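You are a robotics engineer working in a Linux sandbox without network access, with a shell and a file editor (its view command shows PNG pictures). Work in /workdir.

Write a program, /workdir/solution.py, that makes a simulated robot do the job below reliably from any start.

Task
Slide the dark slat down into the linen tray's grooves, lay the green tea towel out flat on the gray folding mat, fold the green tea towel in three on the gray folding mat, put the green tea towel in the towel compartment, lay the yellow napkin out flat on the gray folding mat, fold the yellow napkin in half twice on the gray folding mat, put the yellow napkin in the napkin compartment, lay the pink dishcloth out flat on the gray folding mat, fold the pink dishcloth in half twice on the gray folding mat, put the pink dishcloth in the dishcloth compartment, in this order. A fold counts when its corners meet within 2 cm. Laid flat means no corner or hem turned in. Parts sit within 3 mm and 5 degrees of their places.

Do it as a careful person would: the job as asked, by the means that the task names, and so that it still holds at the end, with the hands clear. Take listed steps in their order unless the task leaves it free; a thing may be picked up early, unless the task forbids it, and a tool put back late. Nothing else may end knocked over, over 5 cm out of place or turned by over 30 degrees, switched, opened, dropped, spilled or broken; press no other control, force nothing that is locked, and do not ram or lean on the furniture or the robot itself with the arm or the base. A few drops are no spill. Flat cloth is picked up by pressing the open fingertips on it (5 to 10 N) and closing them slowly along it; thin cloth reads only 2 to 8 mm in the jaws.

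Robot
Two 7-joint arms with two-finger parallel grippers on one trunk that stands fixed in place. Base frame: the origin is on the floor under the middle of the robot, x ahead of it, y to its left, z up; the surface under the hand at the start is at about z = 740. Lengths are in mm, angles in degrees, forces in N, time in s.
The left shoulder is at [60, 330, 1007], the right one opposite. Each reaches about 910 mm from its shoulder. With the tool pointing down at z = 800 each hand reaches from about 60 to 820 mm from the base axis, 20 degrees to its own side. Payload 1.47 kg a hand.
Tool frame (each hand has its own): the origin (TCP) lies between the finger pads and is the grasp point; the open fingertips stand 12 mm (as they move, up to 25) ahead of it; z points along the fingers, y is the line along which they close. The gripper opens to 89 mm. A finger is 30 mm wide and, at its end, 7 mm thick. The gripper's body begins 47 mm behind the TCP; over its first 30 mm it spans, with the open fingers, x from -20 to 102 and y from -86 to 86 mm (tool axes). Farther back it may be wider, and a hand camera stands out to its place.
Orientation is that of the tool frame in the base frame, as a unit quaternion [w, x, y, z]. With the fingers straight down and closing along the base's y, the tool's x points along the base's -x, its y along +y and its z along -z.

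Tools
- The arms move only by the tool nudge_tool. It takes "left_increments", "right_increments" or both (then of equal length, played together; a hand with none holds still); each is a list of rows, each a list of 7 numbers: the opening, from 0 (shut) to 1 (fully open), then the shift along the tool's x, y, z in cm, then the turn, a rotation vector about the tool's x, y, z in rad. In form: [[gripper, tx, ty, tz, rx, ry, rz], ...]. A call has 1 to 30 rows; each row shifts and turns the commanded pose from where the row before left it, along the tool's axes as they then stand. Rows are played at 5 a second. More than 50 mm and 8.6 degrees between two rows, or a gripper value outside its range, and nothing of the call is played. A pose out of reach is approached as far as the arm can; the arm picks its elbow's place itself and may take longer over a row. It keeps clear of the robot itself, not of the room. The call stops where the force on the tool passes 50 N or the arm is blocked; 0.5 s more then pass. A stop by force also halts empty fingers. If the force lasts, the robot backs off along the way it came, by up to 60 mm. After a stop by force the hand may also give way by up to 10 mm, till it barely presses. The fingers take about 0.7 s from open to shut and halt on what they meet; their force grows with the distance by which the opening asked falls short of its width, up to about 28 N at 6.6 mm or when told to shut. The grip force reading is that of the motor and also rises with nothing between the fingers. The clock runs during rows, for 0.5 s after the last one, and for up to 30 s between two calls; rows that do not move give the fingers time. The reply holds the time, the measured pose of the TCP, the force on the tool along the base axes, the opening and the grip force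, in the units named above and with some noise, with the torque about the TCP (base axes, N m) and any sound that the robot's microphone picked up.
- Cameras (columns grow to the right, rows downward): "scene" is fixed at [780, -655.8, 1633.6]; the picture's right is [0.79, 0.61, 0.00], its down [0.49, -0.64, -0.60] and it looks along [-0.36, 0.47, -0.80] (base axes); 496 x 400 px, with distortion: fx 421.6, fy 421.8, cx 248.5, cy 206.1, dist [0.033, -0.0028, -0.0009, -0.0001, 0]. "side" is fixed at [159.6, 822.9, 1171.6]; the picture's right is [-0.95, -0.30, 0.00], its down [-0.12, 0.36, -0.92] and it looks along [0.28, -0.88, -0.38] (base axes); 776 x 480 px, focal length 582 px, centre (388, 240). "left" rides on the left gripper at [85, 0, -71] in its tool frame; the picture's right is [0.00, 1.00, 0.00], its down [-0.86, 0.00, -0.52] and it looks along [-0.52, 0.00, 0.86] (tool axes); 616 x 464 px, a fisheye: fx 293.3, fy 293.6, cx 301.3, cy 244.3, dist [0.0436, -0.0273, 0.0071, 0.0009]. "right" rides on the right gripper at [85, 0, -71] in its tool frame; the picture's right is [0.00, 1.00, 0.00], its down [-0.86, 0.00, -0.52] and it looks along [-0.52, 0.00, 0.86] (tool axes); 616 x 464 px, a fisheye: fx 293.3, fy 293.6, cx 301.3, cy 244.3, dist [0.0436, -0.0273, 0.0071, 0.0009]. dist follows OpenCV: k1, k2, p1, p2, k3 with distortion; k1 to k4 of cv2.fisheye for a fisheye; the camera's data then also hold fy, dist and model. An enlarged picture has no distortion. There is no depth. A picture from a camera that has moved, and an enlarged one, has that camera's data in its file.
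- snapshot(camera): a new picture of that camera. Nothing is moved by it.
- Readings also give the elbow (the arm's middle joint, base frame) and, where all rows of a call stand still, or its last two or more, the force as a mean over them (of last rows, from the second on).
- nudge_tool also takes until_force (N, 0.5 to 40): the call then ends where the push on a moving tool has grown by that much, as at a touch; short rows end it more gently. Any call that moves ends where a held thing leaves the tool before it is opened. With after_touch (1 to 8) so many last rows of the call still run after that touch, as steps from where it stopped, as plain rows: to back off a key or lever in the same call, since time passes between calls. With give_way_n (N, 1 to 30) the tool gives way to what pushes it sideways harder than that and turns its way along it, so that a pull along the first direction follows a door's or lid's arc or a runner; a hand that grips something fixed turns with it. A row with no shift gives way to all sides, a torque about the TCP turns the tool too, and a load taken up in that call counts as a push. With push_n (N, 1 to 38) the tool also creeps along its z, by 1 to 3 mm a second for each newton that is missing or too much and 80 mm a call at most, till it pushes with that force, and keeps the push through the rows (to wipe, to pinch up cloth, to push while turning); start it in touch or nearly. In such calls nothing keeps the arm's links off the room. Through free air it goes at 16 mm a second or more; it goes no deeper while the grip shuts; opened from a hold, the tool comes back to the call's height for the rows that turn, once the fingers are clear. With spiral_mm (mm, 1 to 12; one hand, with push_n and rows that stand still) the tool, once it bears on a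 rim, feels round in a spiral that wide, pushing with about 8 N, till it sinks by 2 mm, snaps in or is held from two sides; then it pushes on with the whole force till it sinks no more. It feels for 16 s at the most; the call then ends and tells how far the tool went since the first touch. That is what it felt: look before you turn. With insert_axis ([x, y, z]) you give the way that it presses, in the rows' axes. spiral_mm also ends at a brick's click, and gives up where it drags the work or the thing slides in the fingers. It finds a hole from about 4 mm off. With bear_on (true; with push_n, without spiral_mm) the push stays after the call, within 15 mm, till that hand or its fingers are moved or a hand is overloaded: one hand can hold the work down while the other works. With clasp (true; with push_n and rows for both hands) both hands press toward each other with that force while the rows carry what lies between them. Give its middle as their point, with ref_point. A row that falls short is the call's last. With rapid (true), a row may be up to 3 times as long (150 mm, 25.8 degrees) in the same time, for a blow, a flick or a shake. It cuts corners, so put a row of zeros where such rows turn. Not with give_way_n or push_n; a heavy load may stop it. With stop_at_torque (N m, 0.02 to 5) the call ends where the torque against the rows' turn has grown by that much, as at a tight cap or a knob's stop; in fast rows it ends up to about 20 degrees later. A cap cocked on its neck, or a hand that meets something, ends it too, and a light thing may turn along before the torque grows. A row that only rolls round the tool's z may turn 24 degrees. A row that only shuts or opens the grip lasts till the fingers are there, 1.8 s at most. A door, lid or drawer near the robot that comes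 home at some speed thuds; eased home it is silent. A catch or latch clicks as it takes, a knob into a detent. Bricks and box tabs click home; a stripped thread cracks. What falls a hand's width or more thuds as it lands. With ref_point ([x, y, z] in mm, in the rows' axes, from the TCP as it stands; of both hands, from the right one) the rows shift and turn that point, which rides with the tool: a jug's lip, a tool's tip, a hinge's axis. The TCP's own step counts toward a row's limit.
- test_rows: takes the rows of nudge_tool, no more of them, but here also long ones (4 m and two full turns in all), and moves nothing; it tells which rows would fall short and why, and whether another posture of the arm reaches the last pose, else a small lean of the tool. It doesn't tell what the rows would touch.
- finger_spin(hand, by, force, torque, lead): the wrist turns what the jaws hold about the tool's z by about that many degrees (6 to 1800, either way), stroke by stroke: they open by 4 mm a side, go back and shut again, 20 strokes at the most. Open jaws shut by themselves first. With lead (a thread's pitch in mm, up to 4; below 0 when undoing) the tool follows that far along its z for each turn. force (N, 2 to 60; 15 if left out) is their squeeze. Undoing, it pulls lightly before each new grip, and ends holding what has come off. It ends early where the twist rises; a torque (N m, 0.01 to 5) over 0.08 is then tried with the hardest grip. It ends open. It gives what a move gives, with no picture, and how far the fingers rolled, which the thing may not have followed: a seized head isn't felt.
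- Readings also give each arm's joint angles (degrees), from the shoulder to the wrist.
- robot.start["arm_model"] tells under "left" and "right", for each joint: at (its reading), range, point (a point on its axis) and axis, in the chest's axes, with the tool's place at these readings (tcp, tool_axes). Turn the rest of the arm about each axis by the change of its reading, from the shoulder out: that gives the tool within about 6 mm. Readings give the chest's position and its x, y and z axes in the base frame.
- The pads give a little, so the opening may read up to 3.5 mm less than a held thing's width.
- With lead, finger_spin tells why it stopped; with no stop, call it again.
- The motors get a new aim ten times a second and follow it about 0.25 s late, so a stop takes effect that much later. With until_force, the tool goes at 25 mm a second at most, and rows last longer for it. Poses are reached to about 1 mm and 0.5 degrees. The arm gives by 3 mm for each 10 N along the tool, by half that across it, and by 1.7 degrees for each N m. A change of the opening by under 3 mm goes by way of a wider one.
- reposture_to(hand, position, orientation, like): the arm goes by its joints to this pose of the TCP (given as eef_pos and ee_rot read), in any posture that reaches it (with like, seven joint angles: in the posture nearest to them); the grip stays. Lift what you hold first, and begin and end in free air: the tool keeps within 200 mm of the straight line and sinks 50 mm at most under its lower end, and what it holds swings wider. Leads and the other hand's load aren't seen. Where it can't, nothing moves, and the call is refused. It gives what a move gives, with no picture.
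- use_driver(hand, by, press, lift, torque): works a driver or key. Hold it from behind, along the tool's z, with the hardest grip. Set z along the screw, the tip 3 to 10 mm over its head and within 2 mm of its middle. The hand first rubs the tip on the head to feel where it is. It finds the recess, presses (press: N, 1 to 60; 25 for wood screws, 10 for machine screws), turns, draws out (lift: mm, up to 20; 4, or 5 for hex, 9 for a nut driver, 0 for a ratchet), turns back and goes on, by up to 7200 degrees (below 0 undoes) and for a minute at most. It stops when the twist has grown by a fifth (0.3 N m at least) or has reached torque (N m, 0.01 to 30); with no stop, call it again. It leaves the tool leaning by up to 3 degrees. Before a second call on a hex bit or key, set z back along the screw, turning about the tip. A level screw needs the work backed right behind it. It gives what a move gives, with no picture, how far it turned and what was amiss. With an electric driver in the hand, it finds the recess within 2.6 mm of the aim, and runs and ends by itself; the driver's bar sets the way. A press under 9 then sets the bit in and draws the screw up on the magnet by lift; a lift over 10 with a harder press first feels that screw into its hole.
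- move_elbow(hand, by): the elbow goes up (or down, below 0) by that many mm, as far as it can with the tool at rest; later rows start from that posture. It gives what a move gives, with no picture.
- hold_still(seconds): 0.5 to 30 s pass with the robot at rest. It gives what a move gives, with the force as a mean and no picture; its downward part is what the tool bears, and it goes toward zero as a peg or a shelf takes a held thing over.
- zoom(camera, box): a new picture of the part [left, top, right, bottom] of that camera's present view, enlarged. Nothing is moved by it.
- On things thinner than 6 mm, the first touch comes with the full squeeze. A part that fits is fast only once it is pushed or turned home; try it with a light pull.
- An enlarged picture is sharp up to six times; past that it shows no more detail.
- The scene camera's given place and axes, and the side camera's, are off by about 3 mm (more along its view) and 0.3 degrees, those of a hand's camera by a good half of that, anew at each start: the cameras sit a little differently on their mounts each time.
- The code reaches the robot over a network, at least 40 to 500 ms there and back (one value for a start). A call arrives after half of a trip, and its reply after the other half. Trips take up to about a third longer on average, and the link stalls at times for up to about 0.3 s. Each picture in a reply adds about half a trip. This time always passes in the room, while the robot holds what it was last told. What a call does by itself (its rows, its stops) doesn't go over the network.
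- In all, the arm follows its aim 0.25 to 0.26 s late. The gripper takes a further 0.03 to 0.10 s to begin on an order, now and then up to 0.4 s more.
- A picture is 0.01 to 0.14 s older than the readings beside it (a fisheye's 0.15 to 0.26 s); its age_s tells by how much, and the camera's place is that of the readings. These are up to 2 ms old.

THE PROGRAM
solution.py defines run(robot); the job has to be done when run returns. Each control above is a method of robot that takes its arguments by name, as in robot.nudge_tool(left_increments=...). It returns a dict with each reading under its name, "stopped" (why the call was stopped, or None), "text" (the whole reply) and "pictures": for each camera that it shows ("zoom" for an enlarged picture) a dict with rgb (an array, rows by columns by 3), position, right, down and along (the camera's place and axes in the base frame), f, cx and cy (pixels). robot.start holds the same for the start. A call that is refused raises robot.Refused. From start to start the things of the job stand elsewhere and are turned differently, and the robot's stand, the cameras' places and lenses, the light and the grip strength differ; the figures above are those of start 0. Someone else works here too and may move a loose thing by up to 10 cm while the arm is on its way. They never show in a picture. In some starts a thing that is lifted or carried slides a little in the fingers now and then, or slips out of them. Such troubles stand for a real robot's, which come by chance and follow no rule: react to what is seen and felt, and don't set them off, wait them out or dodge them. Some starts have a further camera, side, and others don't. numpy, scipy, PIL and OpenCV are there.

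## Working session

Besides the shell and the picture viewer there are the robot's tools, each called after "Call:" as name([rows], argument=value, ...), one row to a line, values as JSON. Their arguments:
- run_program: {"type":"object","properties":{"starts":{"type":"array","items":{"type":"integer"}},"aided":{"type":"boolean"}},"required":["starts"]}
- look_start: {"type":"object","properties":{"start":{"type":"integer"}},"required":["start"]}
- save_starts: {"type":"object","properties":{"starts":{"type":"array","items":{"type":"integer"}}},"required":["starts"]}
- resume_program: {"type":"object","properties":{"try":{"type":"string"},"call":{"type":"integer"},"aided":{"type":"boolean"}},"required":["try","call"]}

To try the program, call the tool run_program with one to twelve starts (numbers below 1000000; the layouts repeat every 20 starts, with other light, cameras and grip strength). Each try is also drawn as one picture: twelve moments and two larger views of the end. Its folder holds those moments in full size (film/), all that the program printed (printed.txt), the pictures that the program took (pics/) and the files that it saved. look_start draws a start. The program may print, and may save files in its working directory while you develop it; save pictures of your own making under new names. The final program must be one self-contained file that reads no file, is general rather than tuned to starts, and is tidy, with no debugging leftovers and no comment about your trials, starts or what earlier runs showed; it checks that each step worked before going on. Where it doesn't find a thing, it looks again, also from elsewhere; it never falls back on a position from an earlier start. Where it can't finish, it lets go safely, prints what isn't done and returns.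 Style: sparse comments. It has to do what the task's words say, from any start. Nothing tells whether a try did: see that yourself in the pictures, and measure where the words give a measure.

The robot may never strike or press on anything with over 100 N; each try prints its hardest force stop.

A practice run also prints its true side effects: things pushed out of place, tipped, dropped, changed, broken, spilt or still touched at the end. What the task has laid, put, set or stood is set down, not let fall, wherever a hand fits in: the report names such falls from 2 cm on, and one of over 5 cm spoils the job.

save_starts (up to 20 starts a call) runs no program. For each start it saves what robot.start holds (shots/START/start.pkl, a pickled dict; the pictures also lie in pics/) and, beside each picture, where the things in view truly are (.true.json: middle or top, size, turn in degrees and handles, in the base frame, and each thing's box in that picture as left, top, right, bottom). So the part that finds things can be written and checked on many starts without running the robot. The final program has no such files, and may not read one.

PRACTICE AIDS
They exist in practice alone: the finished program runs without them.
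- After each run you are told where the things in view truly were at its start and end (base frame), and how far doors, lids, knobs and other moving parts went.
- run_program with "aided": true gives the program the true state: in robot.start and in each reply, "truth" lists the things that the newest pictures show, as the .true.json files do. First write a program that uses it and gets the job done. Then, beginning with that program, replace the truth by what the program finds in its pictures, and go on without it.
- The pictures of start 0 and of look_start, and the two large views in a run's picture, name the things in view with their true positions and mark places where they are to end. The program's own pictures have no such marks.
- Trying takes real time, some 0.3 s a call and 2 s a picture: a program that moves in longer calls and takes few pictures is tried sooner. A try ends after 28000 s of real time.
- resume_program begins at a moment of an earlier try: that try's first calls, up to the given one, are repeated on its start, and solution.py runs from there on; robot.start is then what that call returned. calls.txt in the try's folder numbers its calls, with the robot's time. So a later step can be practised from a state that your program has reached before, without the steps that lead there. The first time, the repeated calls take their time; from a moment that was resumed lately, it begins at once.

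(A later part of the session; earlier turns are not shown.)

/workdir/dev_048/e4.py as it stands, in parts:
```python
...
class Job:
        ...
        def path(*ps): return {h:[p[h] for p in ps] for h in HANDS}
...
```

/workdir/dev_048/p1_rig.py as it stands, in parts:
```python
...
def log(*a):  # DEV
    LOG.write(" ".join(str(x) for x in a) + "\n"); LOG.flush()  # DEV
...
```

View /tmp/o.png

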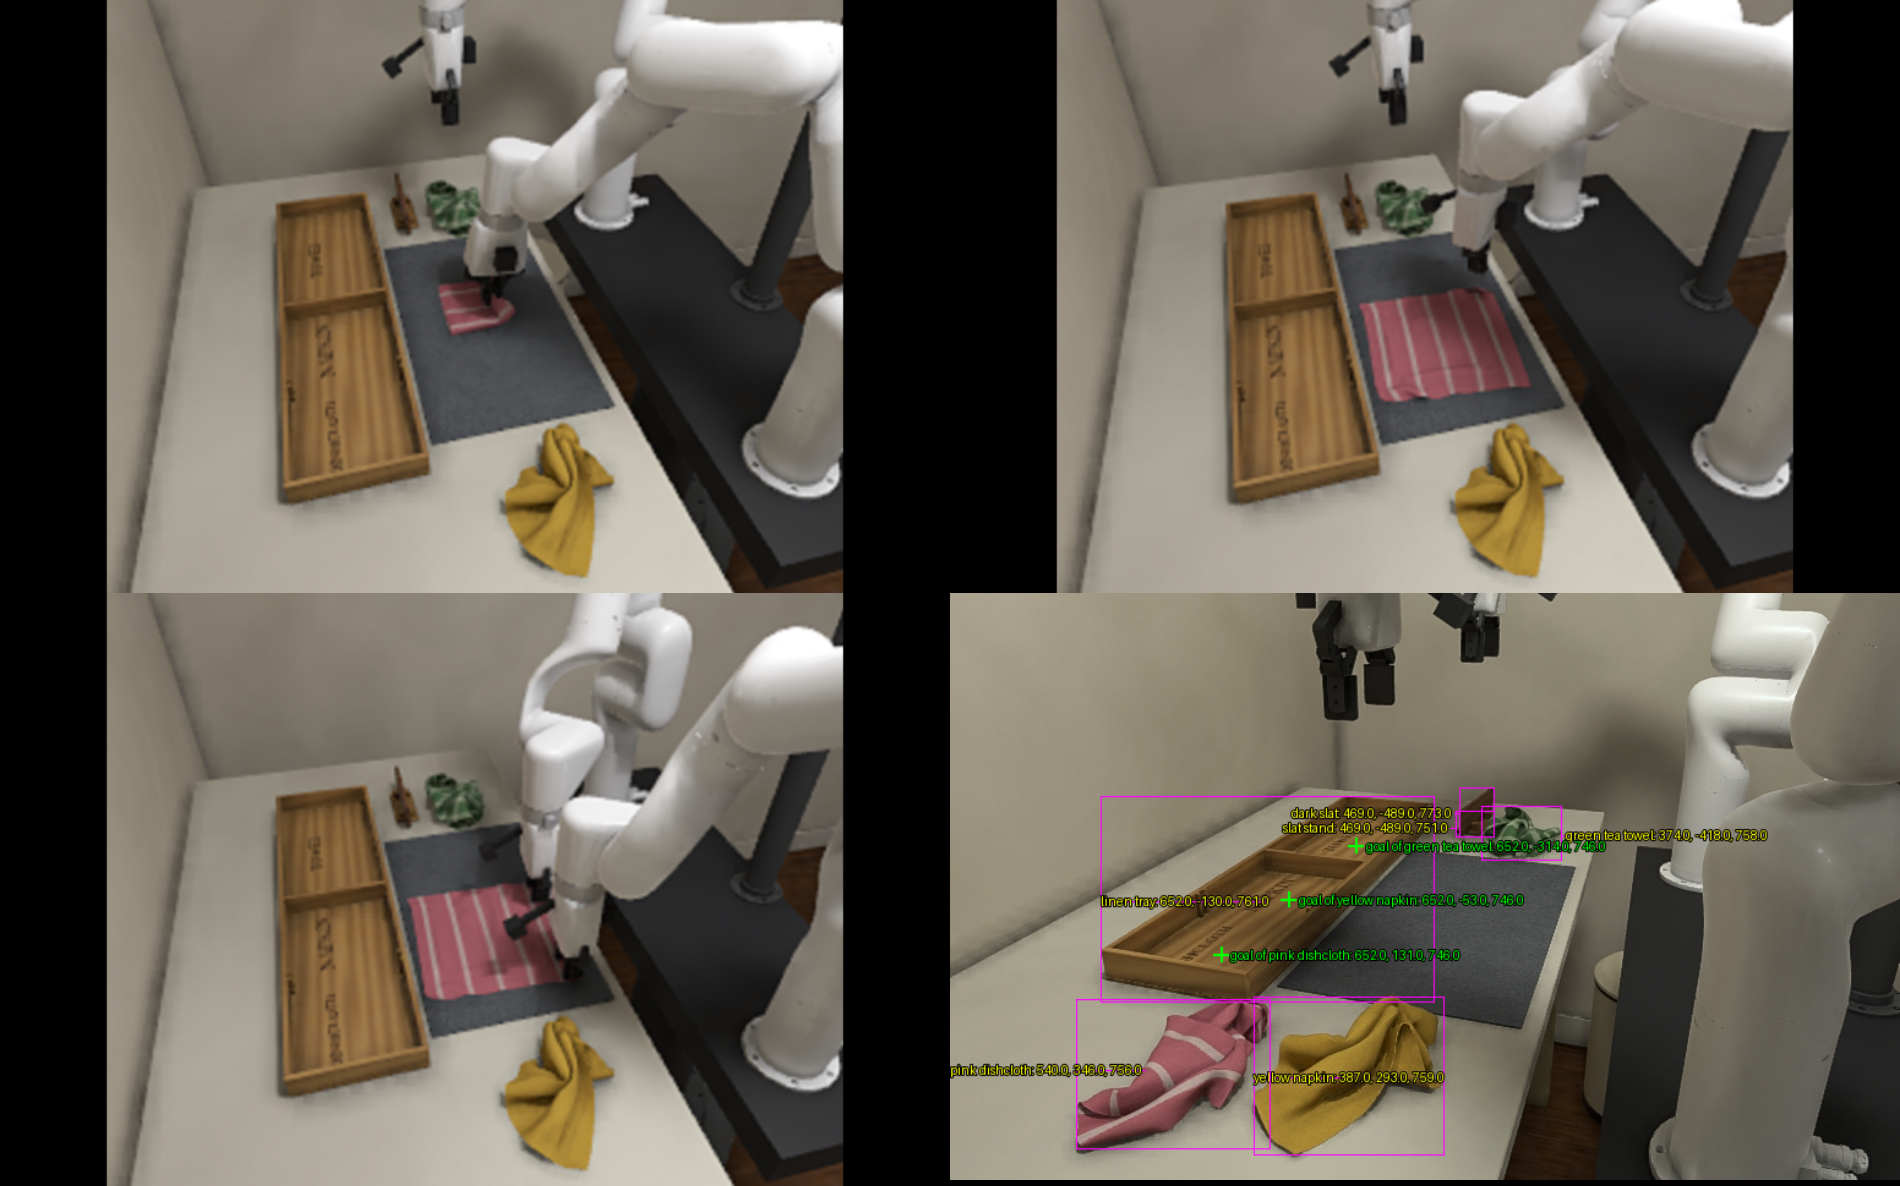

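```bash
cd /workdir/runs; grep -h -B3 "^SETBACK.*force" 045*/log.txt | grep -v "^SETBACK\|^TRAY" | sed 's/ q \[[^]]*\]//g; s/STOP stopped in//; s/: the force on.*//' | cut -c1-215
```

```text
  527.3 n7 l [287, 112, 743, 179, 0, 0, 36] err [-0.2, -0.2, 1.3, -0.0] F [-1.9, 0.8, 5.8] w 36.0 | r [318, -233, 746, -169, -10, -2, 36] err [-0.8, 1.3, 0.7, -0.4] F [-2.0, -0.8, 6.3] w 36.3 
PRESS [('left', np.float64(5.8)), ('right', np.float64(6.3))]
  529.4 n9 l [287, 92, 751, 179, 0, 0, 0] err [1.4, 2.1, -6.3, -0.0] F [-2.0, 0.0, 3.0] w 2.9 | r [314, -215, 754, -169, -10, -2, 0] err [3.0, -0.9, -6.7, -0.4] F [-0.3, 0.0, 2.3] w 3.1  row 7 (left hand)
--
  1195.3 n6 l [584, 124, 1048, 181, 0, 0, 0] err [-2.5, -0.2, 0.3, 0.2] F [-1.1, -1.5, 0.3] w 2.8 | r [587, -190, 1048, -179, 0, 0, 0] err [-6.7, -1.6, -1.1, -0.0] F [0.2, 0.1, -0.6] w 2.1 
  1199.6 n17 l [284, 111, 749, 181, -2, 0, 0] err [-1.8, 0.5, -3.0, 0.2] F [0.1, 0.7, 0.0] w 2.8 | r [287, -184, 751, -179, -12, 0, 0] err [-4.1, -1.0, -0.5, 0.1] F [0.3, 0.4, -0.3] w 2.1 
  1201.6 n4 l [284, 111, 744, 181, -2, 0, 0] err [-0.6, 0.5, 1.9, 0.2] F [-3.9, 2.2, 15.2] w 2.8 | r [287, -184, 746, -179, -12, 0, 0] err [-4.5, -0.9, 2.3, 0.0] F [-0.9, -0.9, 4.8] w 2.1  row 4 (left hand)
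--
  304.4 n6 l [584, 78, 1038, 180, 0, 0, 0] err [-3.2, 0.2, -6.0, 0.1] F [0.7, -0.9, 0.0] w 1.6 | r [585, -96, 1038, -180, 0, 0, 0] err [0.3, -2.0, -2.3, -0.0] F [0.4, 0.5, -0.7] w 2.7 
  309.3 n17 l [282, 66, 748, 180, 0, 0, 0] err [-3.2, 3.2, -2.1, -0.4] F [-0.1, -0.5, -0.1] w 1.6 | r [283, -88, 748, -180, 0, 0, 0] err [0.2, -3.3, -0.1, -0.0] F [0.7, -0.1, -0.3] w 2.7 
  310.9 n4 l [282, 66, 743, 180, 0, 0, 0] err [-3.2, 2.0, 2.0, -0.2] F [-3.8, 4.0, 15.7] w 1.6 | r [283, -88, 743, -180, 0, 0, 0] err [0.9, -2.2, 2.8, -0.0] F [-2.9, -2.2, 8.7] w 2.7  row 4 (left hand)
--
  2456.2 n7 l [498, -113, 743, 90, 0, 0, 36] err [4.6, -1.9, 0.8, -0.1] F [-0.2, -0.0, 3.9] w 36.4 | r [300, -120, 743, -275, 0, 0, 36] err [-0.4, 0.1, 1.2, 0.2] F [-0.2, -1.2, 3.2] w 36.0 
PRESS [('left', np.float64(3.9)), ('right', np.float64(3.2))]
  2458.1 n9 l [479, -113, 751, 90, 0, 0, 0] err [7.9, -0.8, -6.0, 0.2] F [-0.9, 0.1, 1.4] w 1.9 | r [319, -122, 751, -275, 0, 0, 0] err [-0.3, 0.5, -5.9, -0.1] F [-1.3, -0.2, 5.1] w 2.1  row 6 (right hand)
--
  579.5 n6 l [586, 77, 1038, 180, 0, 0, 0] err [-0.5, 0.8, -3.2, 0.1] F [0.1, -1.0, -0.9] w 2.0 | r [586, -95, 1038, -180, 0, 0, 0] err [-1.0, 1.0, -3.6, 0.1] F [0.7, 1.0, 0.0] w 2.4 
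  583.7 n17 l [284, 68, 748, 180, 0, 0, 0] err [0.7, 1.1, -1.0, 0.1] F [-0.3, 1.0, 1.3] w 2.0 | r [284, -84, 748, -180, 0, 0, 0] err [-3.0, 1.0, -2.9, 0.1] F [-0.8, -1.5, 2.4] w 2.4 
  585.4 n4 l [284, 68, 743, 180, 0, 0, 0] err [1.7, 0.6, 1.8, -0.0] F [-1.3, 2.6, 9.0] w 2.0 | r [284, -84, 743, -180, 0, 0, 0] err [-2.6, 1.0, 2.4, 0.1] F [-4.9, -3.3, 15.3] w 2.4  row 4 (right hand)
--
  948.4 n6 l [586, 71, 1038, 180, 0, 0, 0] err [-0.7, -1.3, 0.0, -0.2] F [0.0, -0.1, 0.1] w 2.6 | r [586, -89, 1038, -180, 0, 0, 0] err [-2.5, -2.1, -3.0, -0.2] F [0.8, 0.4, 0.1] w 2.5 
  952.5 n17 l [284, 63, 748, 180, 0, -2, 0] err [-3.0, -0.9, 1.3, -0.1] F [-0.5, 0.8, -0.1] w 2.6 | r [284, -78, 748, -180, 0, 2, 0] err [-2.1, -1.4, -2.6, -0.1] F [-0.1, -0.9, 0.1] w 2.5 
  953.9 n4 l [284, 63, 743, 180, 0, -2, 0] err [-1.4, -0.5, 2.0, -0.1] F [-2.1, 0.0, 5.7] w 2.6 | r [284, -78, 743, -180, 0, 2, 0] err [-1.7, -1.2, 2.7, -0.1] F [-4.6, -5.9, 20.2] w 2.5  row 4 (right hand)
--
  1267.2 n6 l [584, 125, 1048, 180, 0, 0, 0] err [1.3, -1.1, -2.9, -0.1] F [-0.6, -0.1, -0.1] w 3.0 | r [584, -207, 1048, -180, 0, 0, 0] err [-1.4, 0.5, 0.8, -0.3] F [0.3, 0.8, -1.3] w 2.7 
  1271.2 n17 l [284, 115, 749, 180, -2, 0, 0] err [-0.6, 1.4, -2.5, 0.0] F [0.8, 0.3, 1.3] w 3.0 | r [284, -197, 752, -180, -14, 0, 0] err [1.0, -2.7, -0.2, -0.2] F [0.0, -0.2, -0.2] w 2.7 
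  1272.5 n4 l [284, 115, 744, 180, -2, 0, 0] err [1.1, 0.5, 2.2, 0.0] F [-4.5, 4.4, 16.6] w 3.0 | r [284, -197, 747, -180, -14, 0, 0] err [0.3, -1.8, 1.7, -0.2] F [-0.8, -1.0, 4.7] w 2.7  row 4 (left hand)
--
  1759.7 n6 l [584, 125, 1048, 180, 0, 0, 0] err [0.9, -0.2, -1.1, 0.1] F [0.8, 0.0, 0.3] w 2.5 | r [584, -191, 1048, -180, 0, 0, 0] err [-1.4, 0.1, -0.9, 0.3] F [-0.5, 0.2, 0.4] w 3.3 
  1763.7 n17 l [284, 115, 749, 180, -2, 0, 0] err [1.4, 0.4, -2.3, 0.1] F [-1.0, 0.2, 0.7] w 2.5 | r [284, -181, 751, -180, -12, 0, 0] err [-1.6, -2.8, 1.4, 0.2] F [-0.1, 0.1, 0.0] w 3.3 
  1764.9 n4 l [284, 115, 744, 180, -2, 0, 0] err [2.8, -1.1, 1.7, 0.1] F [-5.4, 3.3, 19.6] w 2.5 | r [284, -181, 746, -180, -12, 0, 0] err [-1.6, -2.7, 2.2, 0.2] F [0.1, 0.0, -0.2] w 3.3  row 4 (left hand)
--
  1980.3 n6 l [584, 127, 1048, 180, 0, 0, 0] err [0.6, 3.6, -2.4, -0.0] F [0.4, 0.0, 0.1] w 2.6 | r [584, -204, 1048, -180, 0, 0, 0] err [-0.6, 4.4, -0.2, -0.1] F [0.0, 0.3, 0.0] w 8.1 
  1984.6 n17 l [284, 117, 749, 180, -2, 0, 0] err [0.5, 0.7, -2.5, -0.0] F [0.4, 0.3, -0.1] w 2.6 | r [284, -194, 752, -180, -14, 0, 0] err [-1.1, -0.2, 0.8, 0.1] F [-0.1, 0.7, -0.1] w 8.1 
  1986.0 n4 l [284, 117, 744, 180, -2, 0, 0] err [2.4, -0.2, 2.4, 0.1] F [-7.2, 6.5, 23.1] w 2.6 | r [284, -194, 747, -180, -14, 0, 0] err [-0.8, 0.2, 2.9, 0.1] F [-0.1, -1.3, 2.1] w 8.1  row 4 (left hand)
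--
  1540.3 n7 l [300, 95, 743, 265, 0, 0, 36] err [0.2, 1.0, 1.4, 0.0] F [-1.5, -0.6, 2.9] w 35.6 | r [498, 102, 743, -85, 0, 0, 36] err [1.3, -0.3, 1.2, -0.2] F [-1.5, -2.2, 6.9] w 36.5 
PRESS [('left', np.float64(2.9)), ('right', np.float64(6.9))]
  1542.0 n9 l [319, 94, 750, 265, 0, 0, 0] err [-1.8, 0.4, -5.4, -0.2] F [-0.1, 0.1, 1.8] w 2.8 | r [479, 101, 752, -85, 0, 0, 0] err [4.7, 0.5, -6.5, -0.3] F [-0.7, 0.8, 1.1] w 2.8  row 6 (left hand)
--
  1662.1 n7 l [303, 107, 743, 266, 0, 0, 36] err [-3.2, -0.5, 1.4, -0.0] F [-0.5, 0.7, 2.9] w 35.5 | r [498, 103, 743, -90, 0, 0, 36] err [1.1, 0.7, 1.3, -0.3] F [-0.7, -0.7, 4.1] w 36.3 
PRESS [('left', np.float64(2.9)), ('right', np.float64(4.1))]
  1663.8 n9 l [323, 106, 750, 266, 0, 0, 0] err [-3.9, -1.7, -5.3, -0.3] F [1.1, 1.3, 2.4] w 2.5 | r [479, 103, 751, -90, 0, 0, 0] err [4.1, 1.7, -5.6, -0.1] F [-0.8, 0.1, 0.9] w 2.9  row 6 (left hand)
--
  1990.3 n6 l [585, 82, 1034, 180, 0, 0, 0] err [0.8, -0.4, -2.1, -0.3] F [-0.1, -0.7, -0.7] w 2.8 | r [585, -97, 1034, -180, 0, 0, 0] err [-0.6, -1.2, -1.4, 0.2] F [-0.3, -0.1, 0.1] w 3.1 
  1994.5 n17 l [285, 71, 748, 180, 0, 0, 0] err [0.0, 1.1, -2.0, -0.4] F [-0.2, 0.8, 0.8] w 2.8 | r [285, -88, 748, -180, 0, 0, 0] err [-1.1, -1.2, -0.8, 0.2] F [-0.3, 0.3, -0.9] w 3.1 
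  1996.0 n4 l [285, 71, 743, 180, 0, 0, 0] err [1.3, 1.0, 2.1, -0.4] F [-4.0, 3.2, 15.1] w 2.8 | r [285, -88, 743, -180, 0, 0, 0] err [-0.7, -0.6, 2.4, 0.1] F [-2.0, -2.6, 8.5] w 3.1  row 4 (left hand)
--
  1208.9 n6 l [584, 126, 1048, 180, 0, 0, 0] err [-2.2, 0.8, -2.3, 0.1] F [-0.2, -0.3, -0.6] w 2.3 | r [586, -203, 1048, -180, 0, 0, 0] err [-1.4, 1.3, 1.2, -0.1] F [0.8, 0.1, 0.3] w 2.7 
  1213.2 n17 l [284, 114, 749, 180, -2, 0, 0] err [-0.4, 1.1, -2.6, 0.2] F [0.4, 0.3, 0.1] w 2.3 | r [286, -194, 751, -180, -12, 0, 0] err [0.1, -1.7, 1.4, -0.1] F [0.5, 0.3, 0.1] w 2.7 
  1215.3 n4 l [284, 114, 744, 180, -2, 0, 0] err [1.1, -0.8, 1.8, 0.2] F [-3.3, 4.0, 17.1] w 2.3 | r [286, -194, 746, -180, -12, 0, 0] err [-0.1, -1.3, 1.6, -0.0] F [0.2, -0.1, 0.7] w 2.7  row 4 (left hand)
--
  2040.9 n4 l [284, 114, 744, 180, -2, 0, 0] err [2.0, 0.1, 2.0, 0.1] F [-3.0, 1.8, 12.4] w 3.1 | r [286, -195, 746, -180, -12, 0, 0] err [2.9, -0.1, 1.6, 0.2] F [-0.1, -0.0, 3.4] w 2.2 
PRESS [('left', np.float64(12.4)), ('right', np.float64(3.4))]
  2041.9 n9 l [284, 147, 825, 180, -2, 0, 42] err [1.3, -32.1, -79.1, 0.1] F [0.9, 0.6, 0.6] w 3.1 | r [286, -228, 825, -180, -12, 0, 42] err [2.5, 32.5, -76.6, 0.2] F [-0.4, -0.9, 1.2] w 9.6  row 2 (left hand)
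--
  747.3 n7 l [288, 99, 743, 267, 0, 0, 36] err [3.4, -2.8, 1.0, -0.3] F [-0.2, 0.7, 2.3] w 35.9 | r [488, 91, 743, -96, 0, 0, 36] err [1.9, 0.5, 0.9, 0.2] F [-0.6, -2.0, 5.8] w 36.3 
PRESS [('left', np.float64(2.3)), ('right', np.float64(5.8))]
  749.1 n9 l [307, 98, 750, 267, 0, 0, 0] err [2.9, -2.8, -5.7, -0.1] F [-1.6, 1.3, 6.7] w 2.6 | r [469, 93, 751, -96, 0, 0, 0] err [5.5, 0.1, -5.9, 0.2] F [-0.2, -0.2, 0.6] w 2.0  row 6 (left hand)
--
  233.8 n7 l [486, 116, 743, 142, 0, 0, 36] err [-1.3, -2.7, 2.1, -0.2] F [-1.7, 1.0, 6.3] w 35.8 | r [322, -150, 743, -222, 0, 0, 36] err [0.6, 1.3, 0.9, -0.1] F [-2.9, -2.5, 11.3] w 36.7 
PRESS [('left', np.float64(6.3)), ('right', np.float64(11.3))]
  235.6 n9 l [474, 101, 751, 142, 0, 0, 0] err [2.1, -0.2, -5.3, 0.1] F [0.2, -0.1, 1.6] w 2.2 | r [335, -136, 753, -222, 0, 0, 0] err [0.8, 0.3, -7.7, -0.3] F [-0.2, 0.9, 2.4] w 8.5  row 6 (right hand)
--
  1687.3 n6 l [582, 72, 1038, 180, 0, 0, 0] err [1.6, 1.4, -3.0, 0.1] F [0.2, -2.9, -0.4] w 2.0 | r [583, -91, 1038, -180, 0, 0, 0] err [-0.5, -1.6, -1.9, -0.0] F [-0.1, 3.3, 0.2] w 2.1 
  1691.3 n17 l [280, 60, 748, 180, 0, -2, 0] err [0.2, 2.8, -2.0, -0.0] F [-1.5, 0.9, 0.6] w 2.0 | r [281, -82, 748, -180, 0, 2, 0] err [-4.1, -1.8, -1.0, -0.1] F [0.3, -0.1, 0.1] w 2.1 
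  1693.0 n4 l [280, 60, 743, 180, 0, -2, 0] err [1.1, 1.8, 2.4, -0.0] F [-5.4, 6.2, 18.9] w 2.0 | r [281, -82, 743, -180, 0, 2, 0] err [-4.1, -1.2, 2.3, -0.1] F [-2.1, -2.3, 9.4] w 2.1  row 4 (left hand)
--
  1710.5 n3 l [494, -108, 743, 97, 0, 0, 36] err [-0.7, -0.5, 0.8, -0.2] F [-0.2, 0.1, 4.1] w 36.4 | r [294, -99, 741, -274, 0, 0, 36] err [2.1, 2.4, 3.0, -0.2] F [-1.2, -1.6, 4.8] w 36.4 
PRESS [('left', np.float64(4.1)), ('right', np.float64(4.8))]
  1712.1 n9 l [474, -110, 751, 97, 0, 0, 0] err [4.5, -0.7, -6.0, -0.2] F [0.5, 0.8, 0.8] w 2.0 | r [313, -100, 749, -274, 0, 0, 0] err [-0.8, 4.5, -4.0, 0.2] F [-0.2, -0.3, 0.6] w 2.3  row 5 (right hand)
--
  335.1 n6 l [584, 126, 1048, 180, 0, 0, 0] err [-0.4, 0.6, -1.9, -0.2] F [-0.7, -0.8, 0.0] w 2.2 | r [586, -188, 1048, -180, 0, 0, 0] err [0.7, 0.3, -1.6, 0.2] F [-0.7, 1.2, -0.2] w 3.7 
  339.3 n17 l [284, 115, 749, 180, -2, 0, 0] err [0.3, 1.1, -1.5, -0.5] F [0.3, -0.2, -1.3] w 2.2 | r [286, -179, 751, -180, -12, 0, 0] err [2.4, 1.4, -1.3, -0.2] F [0.2, -1.1, 3.1] w 3.7 
  341.3 n4 l [284, 115, 744, 180, -2, 0, 0] err [1.7, 1.4, 1.8, -0.5] F [-3.0, 2.8, 13.9] w 2.2 | r [286, -179, 751, -180, -12, 0, 0] err [2.3, 1.5, -0.8, -0.2] F [1.1, -0.8, 2.4] w 3.7  row 4 (left hand)
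--
  823.4 n6 l [584, 126, 1048, 180, 0, 0, 0] err [-0.5, 2.2, -1.4, 0.2] F [0.5, -2.3, -0.3] w 2.7 | r [586, -220, 1048, -180, 0, 0, 0] err [3.3, -1.0, -3.8, 0.3] F [-0.3, 2.9, -0.2] w 2.3 
  827.5 n17 l [284, 115, 749, 180, -2, 0, 0] err [0.9, 1.1, -2.6, 0.1] F [-0.4, 0.3, 1.5] w 2.7 | r [286, -211, 752, -180, -14, 0, 0] err [1.7, -2.8, -0.1, -0.2] F [0.0, -0.8, 0.1] w 2.3 
  829.1 n4 l [284, 115, 744, 180, -2, 0, 0] err [2.1, 0.5, 1.8, 0.2] F [-4.2, 3.2, 16.0] w 2.7 | r [286, -211, 747, -180, -14, 0, 0] err [1.4, -2.5, 1.9, -0.2] F [-0.4, -1.7, 4.8] w 2.3  row 4 (left hand)
--
  2217.2 n6 l [585, 85, 1038, 180, 0, 0, 0] err [-1.2, 2.4, -1.0, -0.2] F [0.3, -0.6, -0.5] w 1.7 | r [586, -103, 1038, -180, 0, 0, 0] err [5.7, 0.4, -1.0, -0.0] F [-0.1, 1.1, -0.6] w 2.4 
  2221.3 n17 l [283, 74, 748, 180, 0, 0, 0] err [-4.6, 1.7, 1.0, -0.0] F [-0.1, 0.3, 0.1] w 1.7 | r [283, -94, 748, -180, 0, 0, 0] err [4.5, -0.3, -2.7, -0.0] F [0.0, 0.5, 0.3] w 2.4 
  2223.3 n4 l [283, 74, 743, 180, 0, 0, 0] err [-4.0, 0.6, 2.0, -0.0] F [-0.8, 2.0, 6.9] w 1.7 | r [283, -94, 743, -180, 0, 0, 0] err [5.0, 0.5, 1.7, 0.1] F [-3.6, -3.7, 14.6] w 2.4  row 4 (right hand)
```

```bash
cd /workdir; python3 - <<'E'
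import glob,re,numpy as np
for d in sorted(glob.glob('runs/048_start*')):
    L=open(d+'/log.txt').read().split('\n')
    for i,l in enumerate(L):
        if re.match(r'SAVE \d+ edge 48',l):
            b=[x for x in L[:i] if x.startswith('LOOK')][-1]; a=[x for x in L[i:] if x.startswith('LOOK')][:2]
            def P(x):
                g=[np.array(v.split(),float) for v in re.findall(r'\[([^\]]*)\]',x)]; return g[0],g[2]
            ln,c=P(b); w=np.sort(ln)[2:].mean()
            ex=np.array(re.findall(r'\[([^\]]*)\]',[x for x in L[i:] if x.startswith('EXCESS')][0])[0].split(),float)
            ex0=np.array(re.findall(r'\[([^\]]*)\]',[x for x in L[:i] if x.startswith('EXCESS')][-1])[0].split(),float)
            half=(w-ex0[2:].mean())/2; w2=half+ex[2:].mean(); c2=P(a[1])[1]; l1,c1=P(a[0])
            land=[x for x in L[i:i+10] if ' n1' in x and ', 756,' in x]
            print(d[-2:],b[5],'strip w %.0f'%w,'right edge moved %.0f'%((c[1]-w/2)-(c2[1]-w2/2)),'crease moved right %.0f'%(c[1]-(c2[1]+w2/2)),'dx %.0f'%(c2[0]-c[0]),'pre-iron centre dy %.0f'%(c1[1]-c2[1]),ex[2:],ex0[2:],land and land[0][10:75])
E
```

```text
46 p strip w 257 right edge moved 38 crease moved right 21 dx 1 pre-iron centre dy 4 [21.1 15.5] [2.6 3.4] 8 r [401, -105, 756, -180, 0, 0, 0] err [0.6, -0.3, 1.3, -0.1] F 
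47 y strip w 268 right edge moved 28 crease moved right -26 dx 5 pre-iron centre dy 7 [50.7 60.8] [-0.7  8.9] 8 r [388, -107, 756, -177, 0, 0, 0] err [1.1, 2.7, -3.8, -0.2] F 
48 p strip w 257 right edge moved 17 crease moved right 5 dx 1 pre-iron centre dy 3 [ 3.1 22.8] [4.2 0.5] 8 r [399, -116, 756, -180, 0, 0, 0] err [2.5, 0.7, 0.3, 0.2] F [0
48 p strip w 258 right edge moved 41 crease moved right 27 dx -1 pre-iron centre dy 0 [12.2 18.8] [3.5 2.6] 8 r [396, -98, 756, -180, 0, 0, 0] err [0.9, -0.3, 0.8, -0.1] F [
49 y strip w 266 right edge moved 15 crease moved right 10 dx -5 pre-iron centre dy 3 [ 5.4 11.4] [1.5 9. ] 8 r [376, -98, 756, -181, 0, 0, 0] err [-1.2, -1.3, -0.9, -0.2] F
49 y strip w 267 right edge moved 14 crease moved right 8 dx -1 pre-iron centre dy 5 [ 4.4 14.3] [4.6 8.6] 8 r [393, -118, 756, -178, 0, 0, 0] err [1.0, -0.2, 1.3, -0.2] F 
50 p strip w 258 right edge moved 24 crease moved right 12 dx 1 pre-iron centre dy 2 [12.7 14.4] [4.7 2. ] 8 r [402, -97, 756, -180, 0, 0, 0] err [1.3, 1.5, -2.5, 0.2] F [-
50 p strip w 256 right edge moved 19 crease moved right 11 dx -3 pre-iron centre dy 4 [ 7.1 12.7] [2.7 2.3] 8 r [396, -108, 756, -179, 0, 0, 0] err [0.3, -1.6, -0.5, 0.3] F 
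52 p strip w 255 right edge moved 3 crease moved right -2 dx 1 pre-iron centre dy 0 [1.3 9.9] [-0.9  3.5] 8 r [388, -96, 756, -179, 0, 0, 0] err [-0.8, -2.8, 0.8, -0.5] F 
```

```bash
cd /workdir; nproc; python3 - <<'E'
import glob,os,re,time
prev=None
for r in sorted({d.split('/')[1][:3] for d in glob.glob('runs/*_start*')}):
    ds=glob.glob(f'runs/{r}_start*'); T=[]
    for d in ds:
        try: T.append(float(open(d+'/calls.txt').read().strip().split('\n')[-1].split()[1]))
        except Exception: T.append(0)
    fs=[f for d in ds for f in glob.glob(d+'/*')+glob.glob(d+'/pics/*')]
    a,b=min(map(os.path.getmtime,fs)),max(map(os.path.getmtime,fs))
    print(r,len(ds),'max %.0f sum %.0f'%(max(T),sum(T)),'span %.0f'%(b-a),'since prev %.0f'%(b-(prev or b)),'s/s %.2f'%((b-a)/max(max(T),1))); prev=b
E
```

```text
2
002 1 max 21 sum 21 span 1797870140 since prev 0 s/s 86853629.93
003 1 max 31 sum 31 span 1797870475 since prev 335 s/s 57439951.28
004 3 max 28 sum 76 span 1797870924 since prev 449 s/s 63083190.32
005 12 max 120 sum 1138 span 1797872520 since prev 1596 s/s 15019820.55
006 12 max 176 sum 1533 span 1797874639 since prev 2118 s/s 10215196.81
007 1 max 154 sum 154 span 1797875494 since prev 855 s/s 11689697.62
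008 1 max 114 sum 114 span 1797876079 since prev 585 s/s 15701974.49
009 1 max 162 sum 162 span 1797876398 since prev 319 s/s 11125472.76
010 12 max 4 sum 44 span 1797877040 since prev 642 s/s 408608418.11
011 12 max 153 sum 1587 span 1797878019 since prev 979 s/s 11735496.21
012 12 max 266 sum 1638 span 1797879969 since prev 1950 s/s 6758947.25
013 10 max 237 sum 1477 span 1797882383 since prev 2414 s/s 7598826.64
014 8 max 338 sum 1420 span 1797883515 since prev 1132 s/s 5322331.31
016 10 max 666 sum 6550 span 1797888526 since prev 5011 s/s 2699532.32
017 12 max 412 sum 4746 span 1797891618 since prev 3092 s/s 4366994.46
018 12 max 430 sum 4999 span 1797896861 since prev 5243 s/s 4179211.67
019 1 max 93 sum 93 span 1797897722 since prev 862 s/s 19249440.28
020 1 max 140 sum 140 span 1797898466 since prev 744 s/s 12814671.89
021 1 max 134 sum 134 span 1797898908 since prev 442 s/s 13417156.03
022 1 max 127 sum 127 span 1797899168 since prev 260 s/s 14190206.54
023 1 max 116 sum 116 span 1797899379 since prev 210 s/s 15472455.93
024 1 max 115 sum 115 span 1797899518 since prev 139 s/s 15606766.65
025 1 max 139 sum 139 span 1797899906 since prev 389 s/s 12906675.57
026 1 max 116 sum 116 span 1797900093 since prev 186 s/s 15539326.65
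027 1 max 142 sum 142 span 1797900458 since prev 365 s/s 12661270.83
028 12 max 457 sum 5354 span 1797902876 since prev 2418 s/s 3936726.24
029 1 max 144 sum 144 span 1797903303 since prev 427 s/s 12511505.24
030 1 max 109 sum 109 span 1797903493 since prev 190 s/s 16509673.95
031 1 max 108 sum 108 span 1797903611 since prev 118 s/s 16570540.19
032 1 max 110 sum 110 span 1797903882 since prev 272 s/s 16300125.86
033 1 max 104 sum 104 span 1797904031 since prev 149 s/s 17304177.39
034 1 max 112 sum 112 span 1797904267 since prev 236 s/s 16052716.67
035 12 max 409 sum 4771 span 1797906535 since prev 2268 s/s 4396934.54
036 1 max 110 sum 110 span 1797907397 since prev 862 s/s 16329767.45
037 12 max 292 sum 3306 span 1797909070 since prev 1673 s/s 6148799.83
038 1 max 105 sum 105 span 1797909646 since prev 576 s/s 17090395.87
039 1 max 163 sum 163 span 1797910188 since prev 542 s/s 11036894.95
040 12 max 288 sum 3324 span 1797912046 since prev 1859 s/s 6253607.12
041 12 max 428 sum 5009 span 1797915493 since prev 3447 s/s 4197794.75
042 1 max 13 sum 13 span 1797916150 since prev 657 s/s 141568200.77
043 1 max 10 sum 10 span 1797916246 since prev 97 s/s 174554975.39
044 12 max 389 sum 4513 span 1797918456 since prev 2209 s/s 4624275.86
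045 12 max 2523 sum 27239 span 1797931390 since prev 12934 s/s 712644.73
046 1 max 6 sum 6 span 1797941279 since prev 9889 s/s 315428294.57
047 1 max 6 sum 6 span 1797941381 since prev 102 s/s 321060960.85
048 12 max 455 sum 5060 span 1797944456 since prev 3075 s/s 3949790.11
```

```bash
cd /workdir; ls; ls dev; wc -l dev/p*.py; cat dev/build.sh; cat dev/e.py
```

```text
__pycache__
dev
dev_016
dev_017
dev_018
dev_028
dev_037
dev_040
dev_041
dev_044
dev_045
dev_048
exp
pics
runs
shots
solution.py
start0
after.py
base.py
build.sh
cam.py
corners.py
crop.py
crop2.py
e.py
e1.py
e2.py
e3.py
e4.py
e5.py
e6.py
e7.py
e8.py
ex.py
gaps.py
job5.py
layouts.py
lib.py
mock.py
mont.py
mont2.py
p1_rig.py
p2_see.py
p3_hold.py
p4_bench.py
p5_slat.py
p6_fingers.py
p7_cloth.py
p8_run.py
pairs.py
qs.py
st.sh
t.py
tops.py
vars.py
x1.py
  258 dev/p1_rig.py
  310 dev/p2_see.py
  129 dev/p3_hold.py
  143 dev/p4_bench.py
  344 dev/p5_slat.py
  109 dev/p6_fingers.py
  485 dev/p7_cloth.py
   24 dev/p8_run.py
   29 dev/pairs.py
 1831 total
#!/bin/bash
cd /workdir; cat dev/p[0-9]_*.py > solution.py; python3 -m py_compile solution.py && wc -l solution.py
import re
def sub(f, a, b, n=1):
    s=open(f).read(); assert s.count(a)>=1, (f,a); assert n!=1 or s.count(a)==1,(f,a,s.count(a)); open(f,'w').write(s.replace(a,b))
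def fn(f, name, new):
    s=open(f).read(); m=re.search(r'    def %s\(.*?(?=\n\n    def |\n\n    # |\n\n\n|\Z)'%name, s, re.S); assert m,name
    open(f,'w').write(s[:m.start()]+new.strip('\n')+s[m.end():])
```

```bash
cd /workdir; cat dev/p6_fingers.py
```

```text
class Fingers:
    """Ways to take hold of cloth on the bench and to let go of it."""

    def __init__(self, bench):
        self.bench, self.rig = bench, bench.rig

    def lowered(self, pose, cloth):
        return pose.but(z=self.bench.floor(pose.xy) + tip_lead(pose.w) + sag(pose) + cloth)

    def press(self, low, force, hover=True):
        """Sets the fingertips down; gives the poses at which they press with that force."""
        rig = self.rig
        if hover:
            for h in set(HANDS) - set(low):
                if dist(rig.aim[h][:3], self.bench.parked(h)[:3]) > 130:
                    rig.travel({h: self.bench.parked(h)})
            rig.travel({h: p.but(up=90) for h, p in low.items()})
        rig.go({h: [p.but(up=12), p.but(up=-0.5)] for h, p in low.items()}, step=[45, 6], rest=2)
        return self.feel(low, force)

    def feel(self, hands, force):
        rig = self.rig
        for _ in range(4):
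            light = [h for h in hands if rig.force(h)[2] < 2]
            if not light:
                break
            rig.go({h: rig.aim[h].but(up=-2 * (h in light)) for h in hands}, rest=2)
        log("PRESS", [(h, round(rig.force(h)[2], 1)) for h in hands])  # DEV
        return {h: rig.aim[h].but(up=0.3 * (rig.force(h)[2] - force)) for h in hands}

    def pinch(self, grips, layers=1, pushes=None, force=9):
        """Gathers the cloth into a ridge; with `pushes`, one finger stays put and the other shoves the cloth to it."""
        rig = self.rig
        steps = max(4, math.ceil(max(p.w for p in grips.values()) / 10))
        low = {h: self.lowered(p, (layers + 1) / 2) for h, p in self.bench.off_tray(grips).items()}

        def closing(h, p, k):
            shut, last = min(k / steps, 1), k > steps
            shift = pushes[h] * (p.w / 2 * shut + 1.2 * last) if pushes else heading(p.yaw) * 1.5 * (k % 2)
            return p.but(xy=p.xy + shift, w=p.w * (1 - (k - 1) / steps),
                         up=tip_lead(p.w * (1 - shut)) - tip_lead(p.w) + 0.8 * last)

        for attempt in range(2):
            down = self.press(low, force, hover=not attempt)
            paths = {h: [closing(h, p, k) for k in range(1, steps + 2)] for h, p in down.items()}
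            why = rig.move({h: [*path, path[-1], path[-1].but(up=8)] for h, path in paths.items()}, rest=2)
            if why and "left the tool" not in why:
                raise Setback(why)
            log("PINCH", [(h, rig.width(h)) for h in low])  # DEV
            low = {h: p.but(w=p.w + 10, xy=p.xy + (pushes[h] * 12 if pushes else 0))
                   for h, p in low.items() if rig.width(h) < 0.7}
            if not low:
                return
            low = self.bench.off_tray(low)
            rig.go({h: [rig.aim[h].but(up=12), p.but(up=12)] for h, p in low.items()}, rest=1)
        raise Setback("the fingers closed on nothing")

    def check(self, hands):
        if min(self.rig.width(h) for h in hands) < 0.6:
            raise Setback("the cloth slipped out")

    def smooth_open(self, strokes, opening, layers=1):
        """Presses the ridge down and opens; with a stroke of length 1, one finger stays put and the other wipes."""
        rig = self.rig
        rig.go({h: rig.aim[h] if rig.force(h)[2] > 2.5 else self.lowered(rig.aim[h], layers - 1) for h in strokes},
               step=5, rest=2)
        paths, steps = {}, max(5, math.ceil(opening / 10))
        for h, p in self.feel(strokes, 6).items():
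            spare = p.z - self.lowered(p, 0).z
            path = [self.lowered(p.but(xy=p.xy + strokes[h] * w / 2, w=w), spare)
                    for w in np.linspace(0, opening, steps + 1)]
            end = path[-1].but(xy=path[-1].xy + strokes[h] * 1.5)
            paths[h] = [q.but(w=before.w) for before, q in zip(path, path[1:])] + [end, end.but(up=15), end.but(up=80)]
        rig.go(paths)

    def trimmed(self, hand):
        """The commanded pose, shifted by what the arm falls short of it."""
        aim = self.rig.aim[hand]
        return aim.but(**dict(zip("xyz", 2 * np.array(aim[:3]) - self.rig.measured(hand)[:3])))

    def tip_over(self, hands, way, layers, stroke=36):
        """Opens just above the cloth and moves on, so that the ridge falls that way and becomes the crease."""
        strokes = (2, 0, 12), (8, 0, 24), (20, 0, 24), (36, 2, 24), (stroke + 1, 2, 24), (stroke + 3, 20, 24), (stroke, 80, 24)
        paths = {}
        for h in hands:
            p, short = self.rig.aim[h], min(self.trimmed(h).z - self.rig.aim[h].z, 4)
            lean = lambda on: p.lean - heading(way) * min(p.lean @ heading(way), 0) * np.clip(on / 36 - 0.25, 0, 0.75)
            paths[h] = [self.lowered(p.but(xy=p.xy + heading(way) * on, lean=lean(on), w=w),
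                                     3 + 1.5 * layers + up + 0.7 * short) for on, up, w in strokes]
        self.rig.go(paths)

    def roll_out(self, hands, way, opening, stroke):
        """Opens the leaning fingers and sweeps the lower one under the ridge, which rolls out to the edge."""
        ahead, opened = heading(way), {}
        for h in hands:
            p = self.rig.aim[h]
            level, rise = heading(p.lean @ ahead) * opening / 2
            opened[h] = p.but(xy=p.xy + ahead * level, up=rise, w=opening)
        self.rig.go(opened, least=2, rest=1)
        self.rig.go({h: [p.but(xy=p.xy + ahead * stroke, up=up) for up in (1, 70)] for h, p in opened.items()}, step=[10, 35])

    def wipe(self, hand, grip, way, length, layers=1):
        """Holds the cloth down with one finger while the other wipes along it."""
        length -= max(self.bench.overlap(grip.but(xy=grip.xy + way * length / 2, w=length)) - 4, 0) * 1.4
        self.rig.travel({OTHER[hand]: self.bench.parked(OTHER[hand]), hand: grip.but(up=90)})
        self.rig.go({hand: grip.but(up=12)})
        self.smooth_open({hand: way}, max(length, 10), layers)
```

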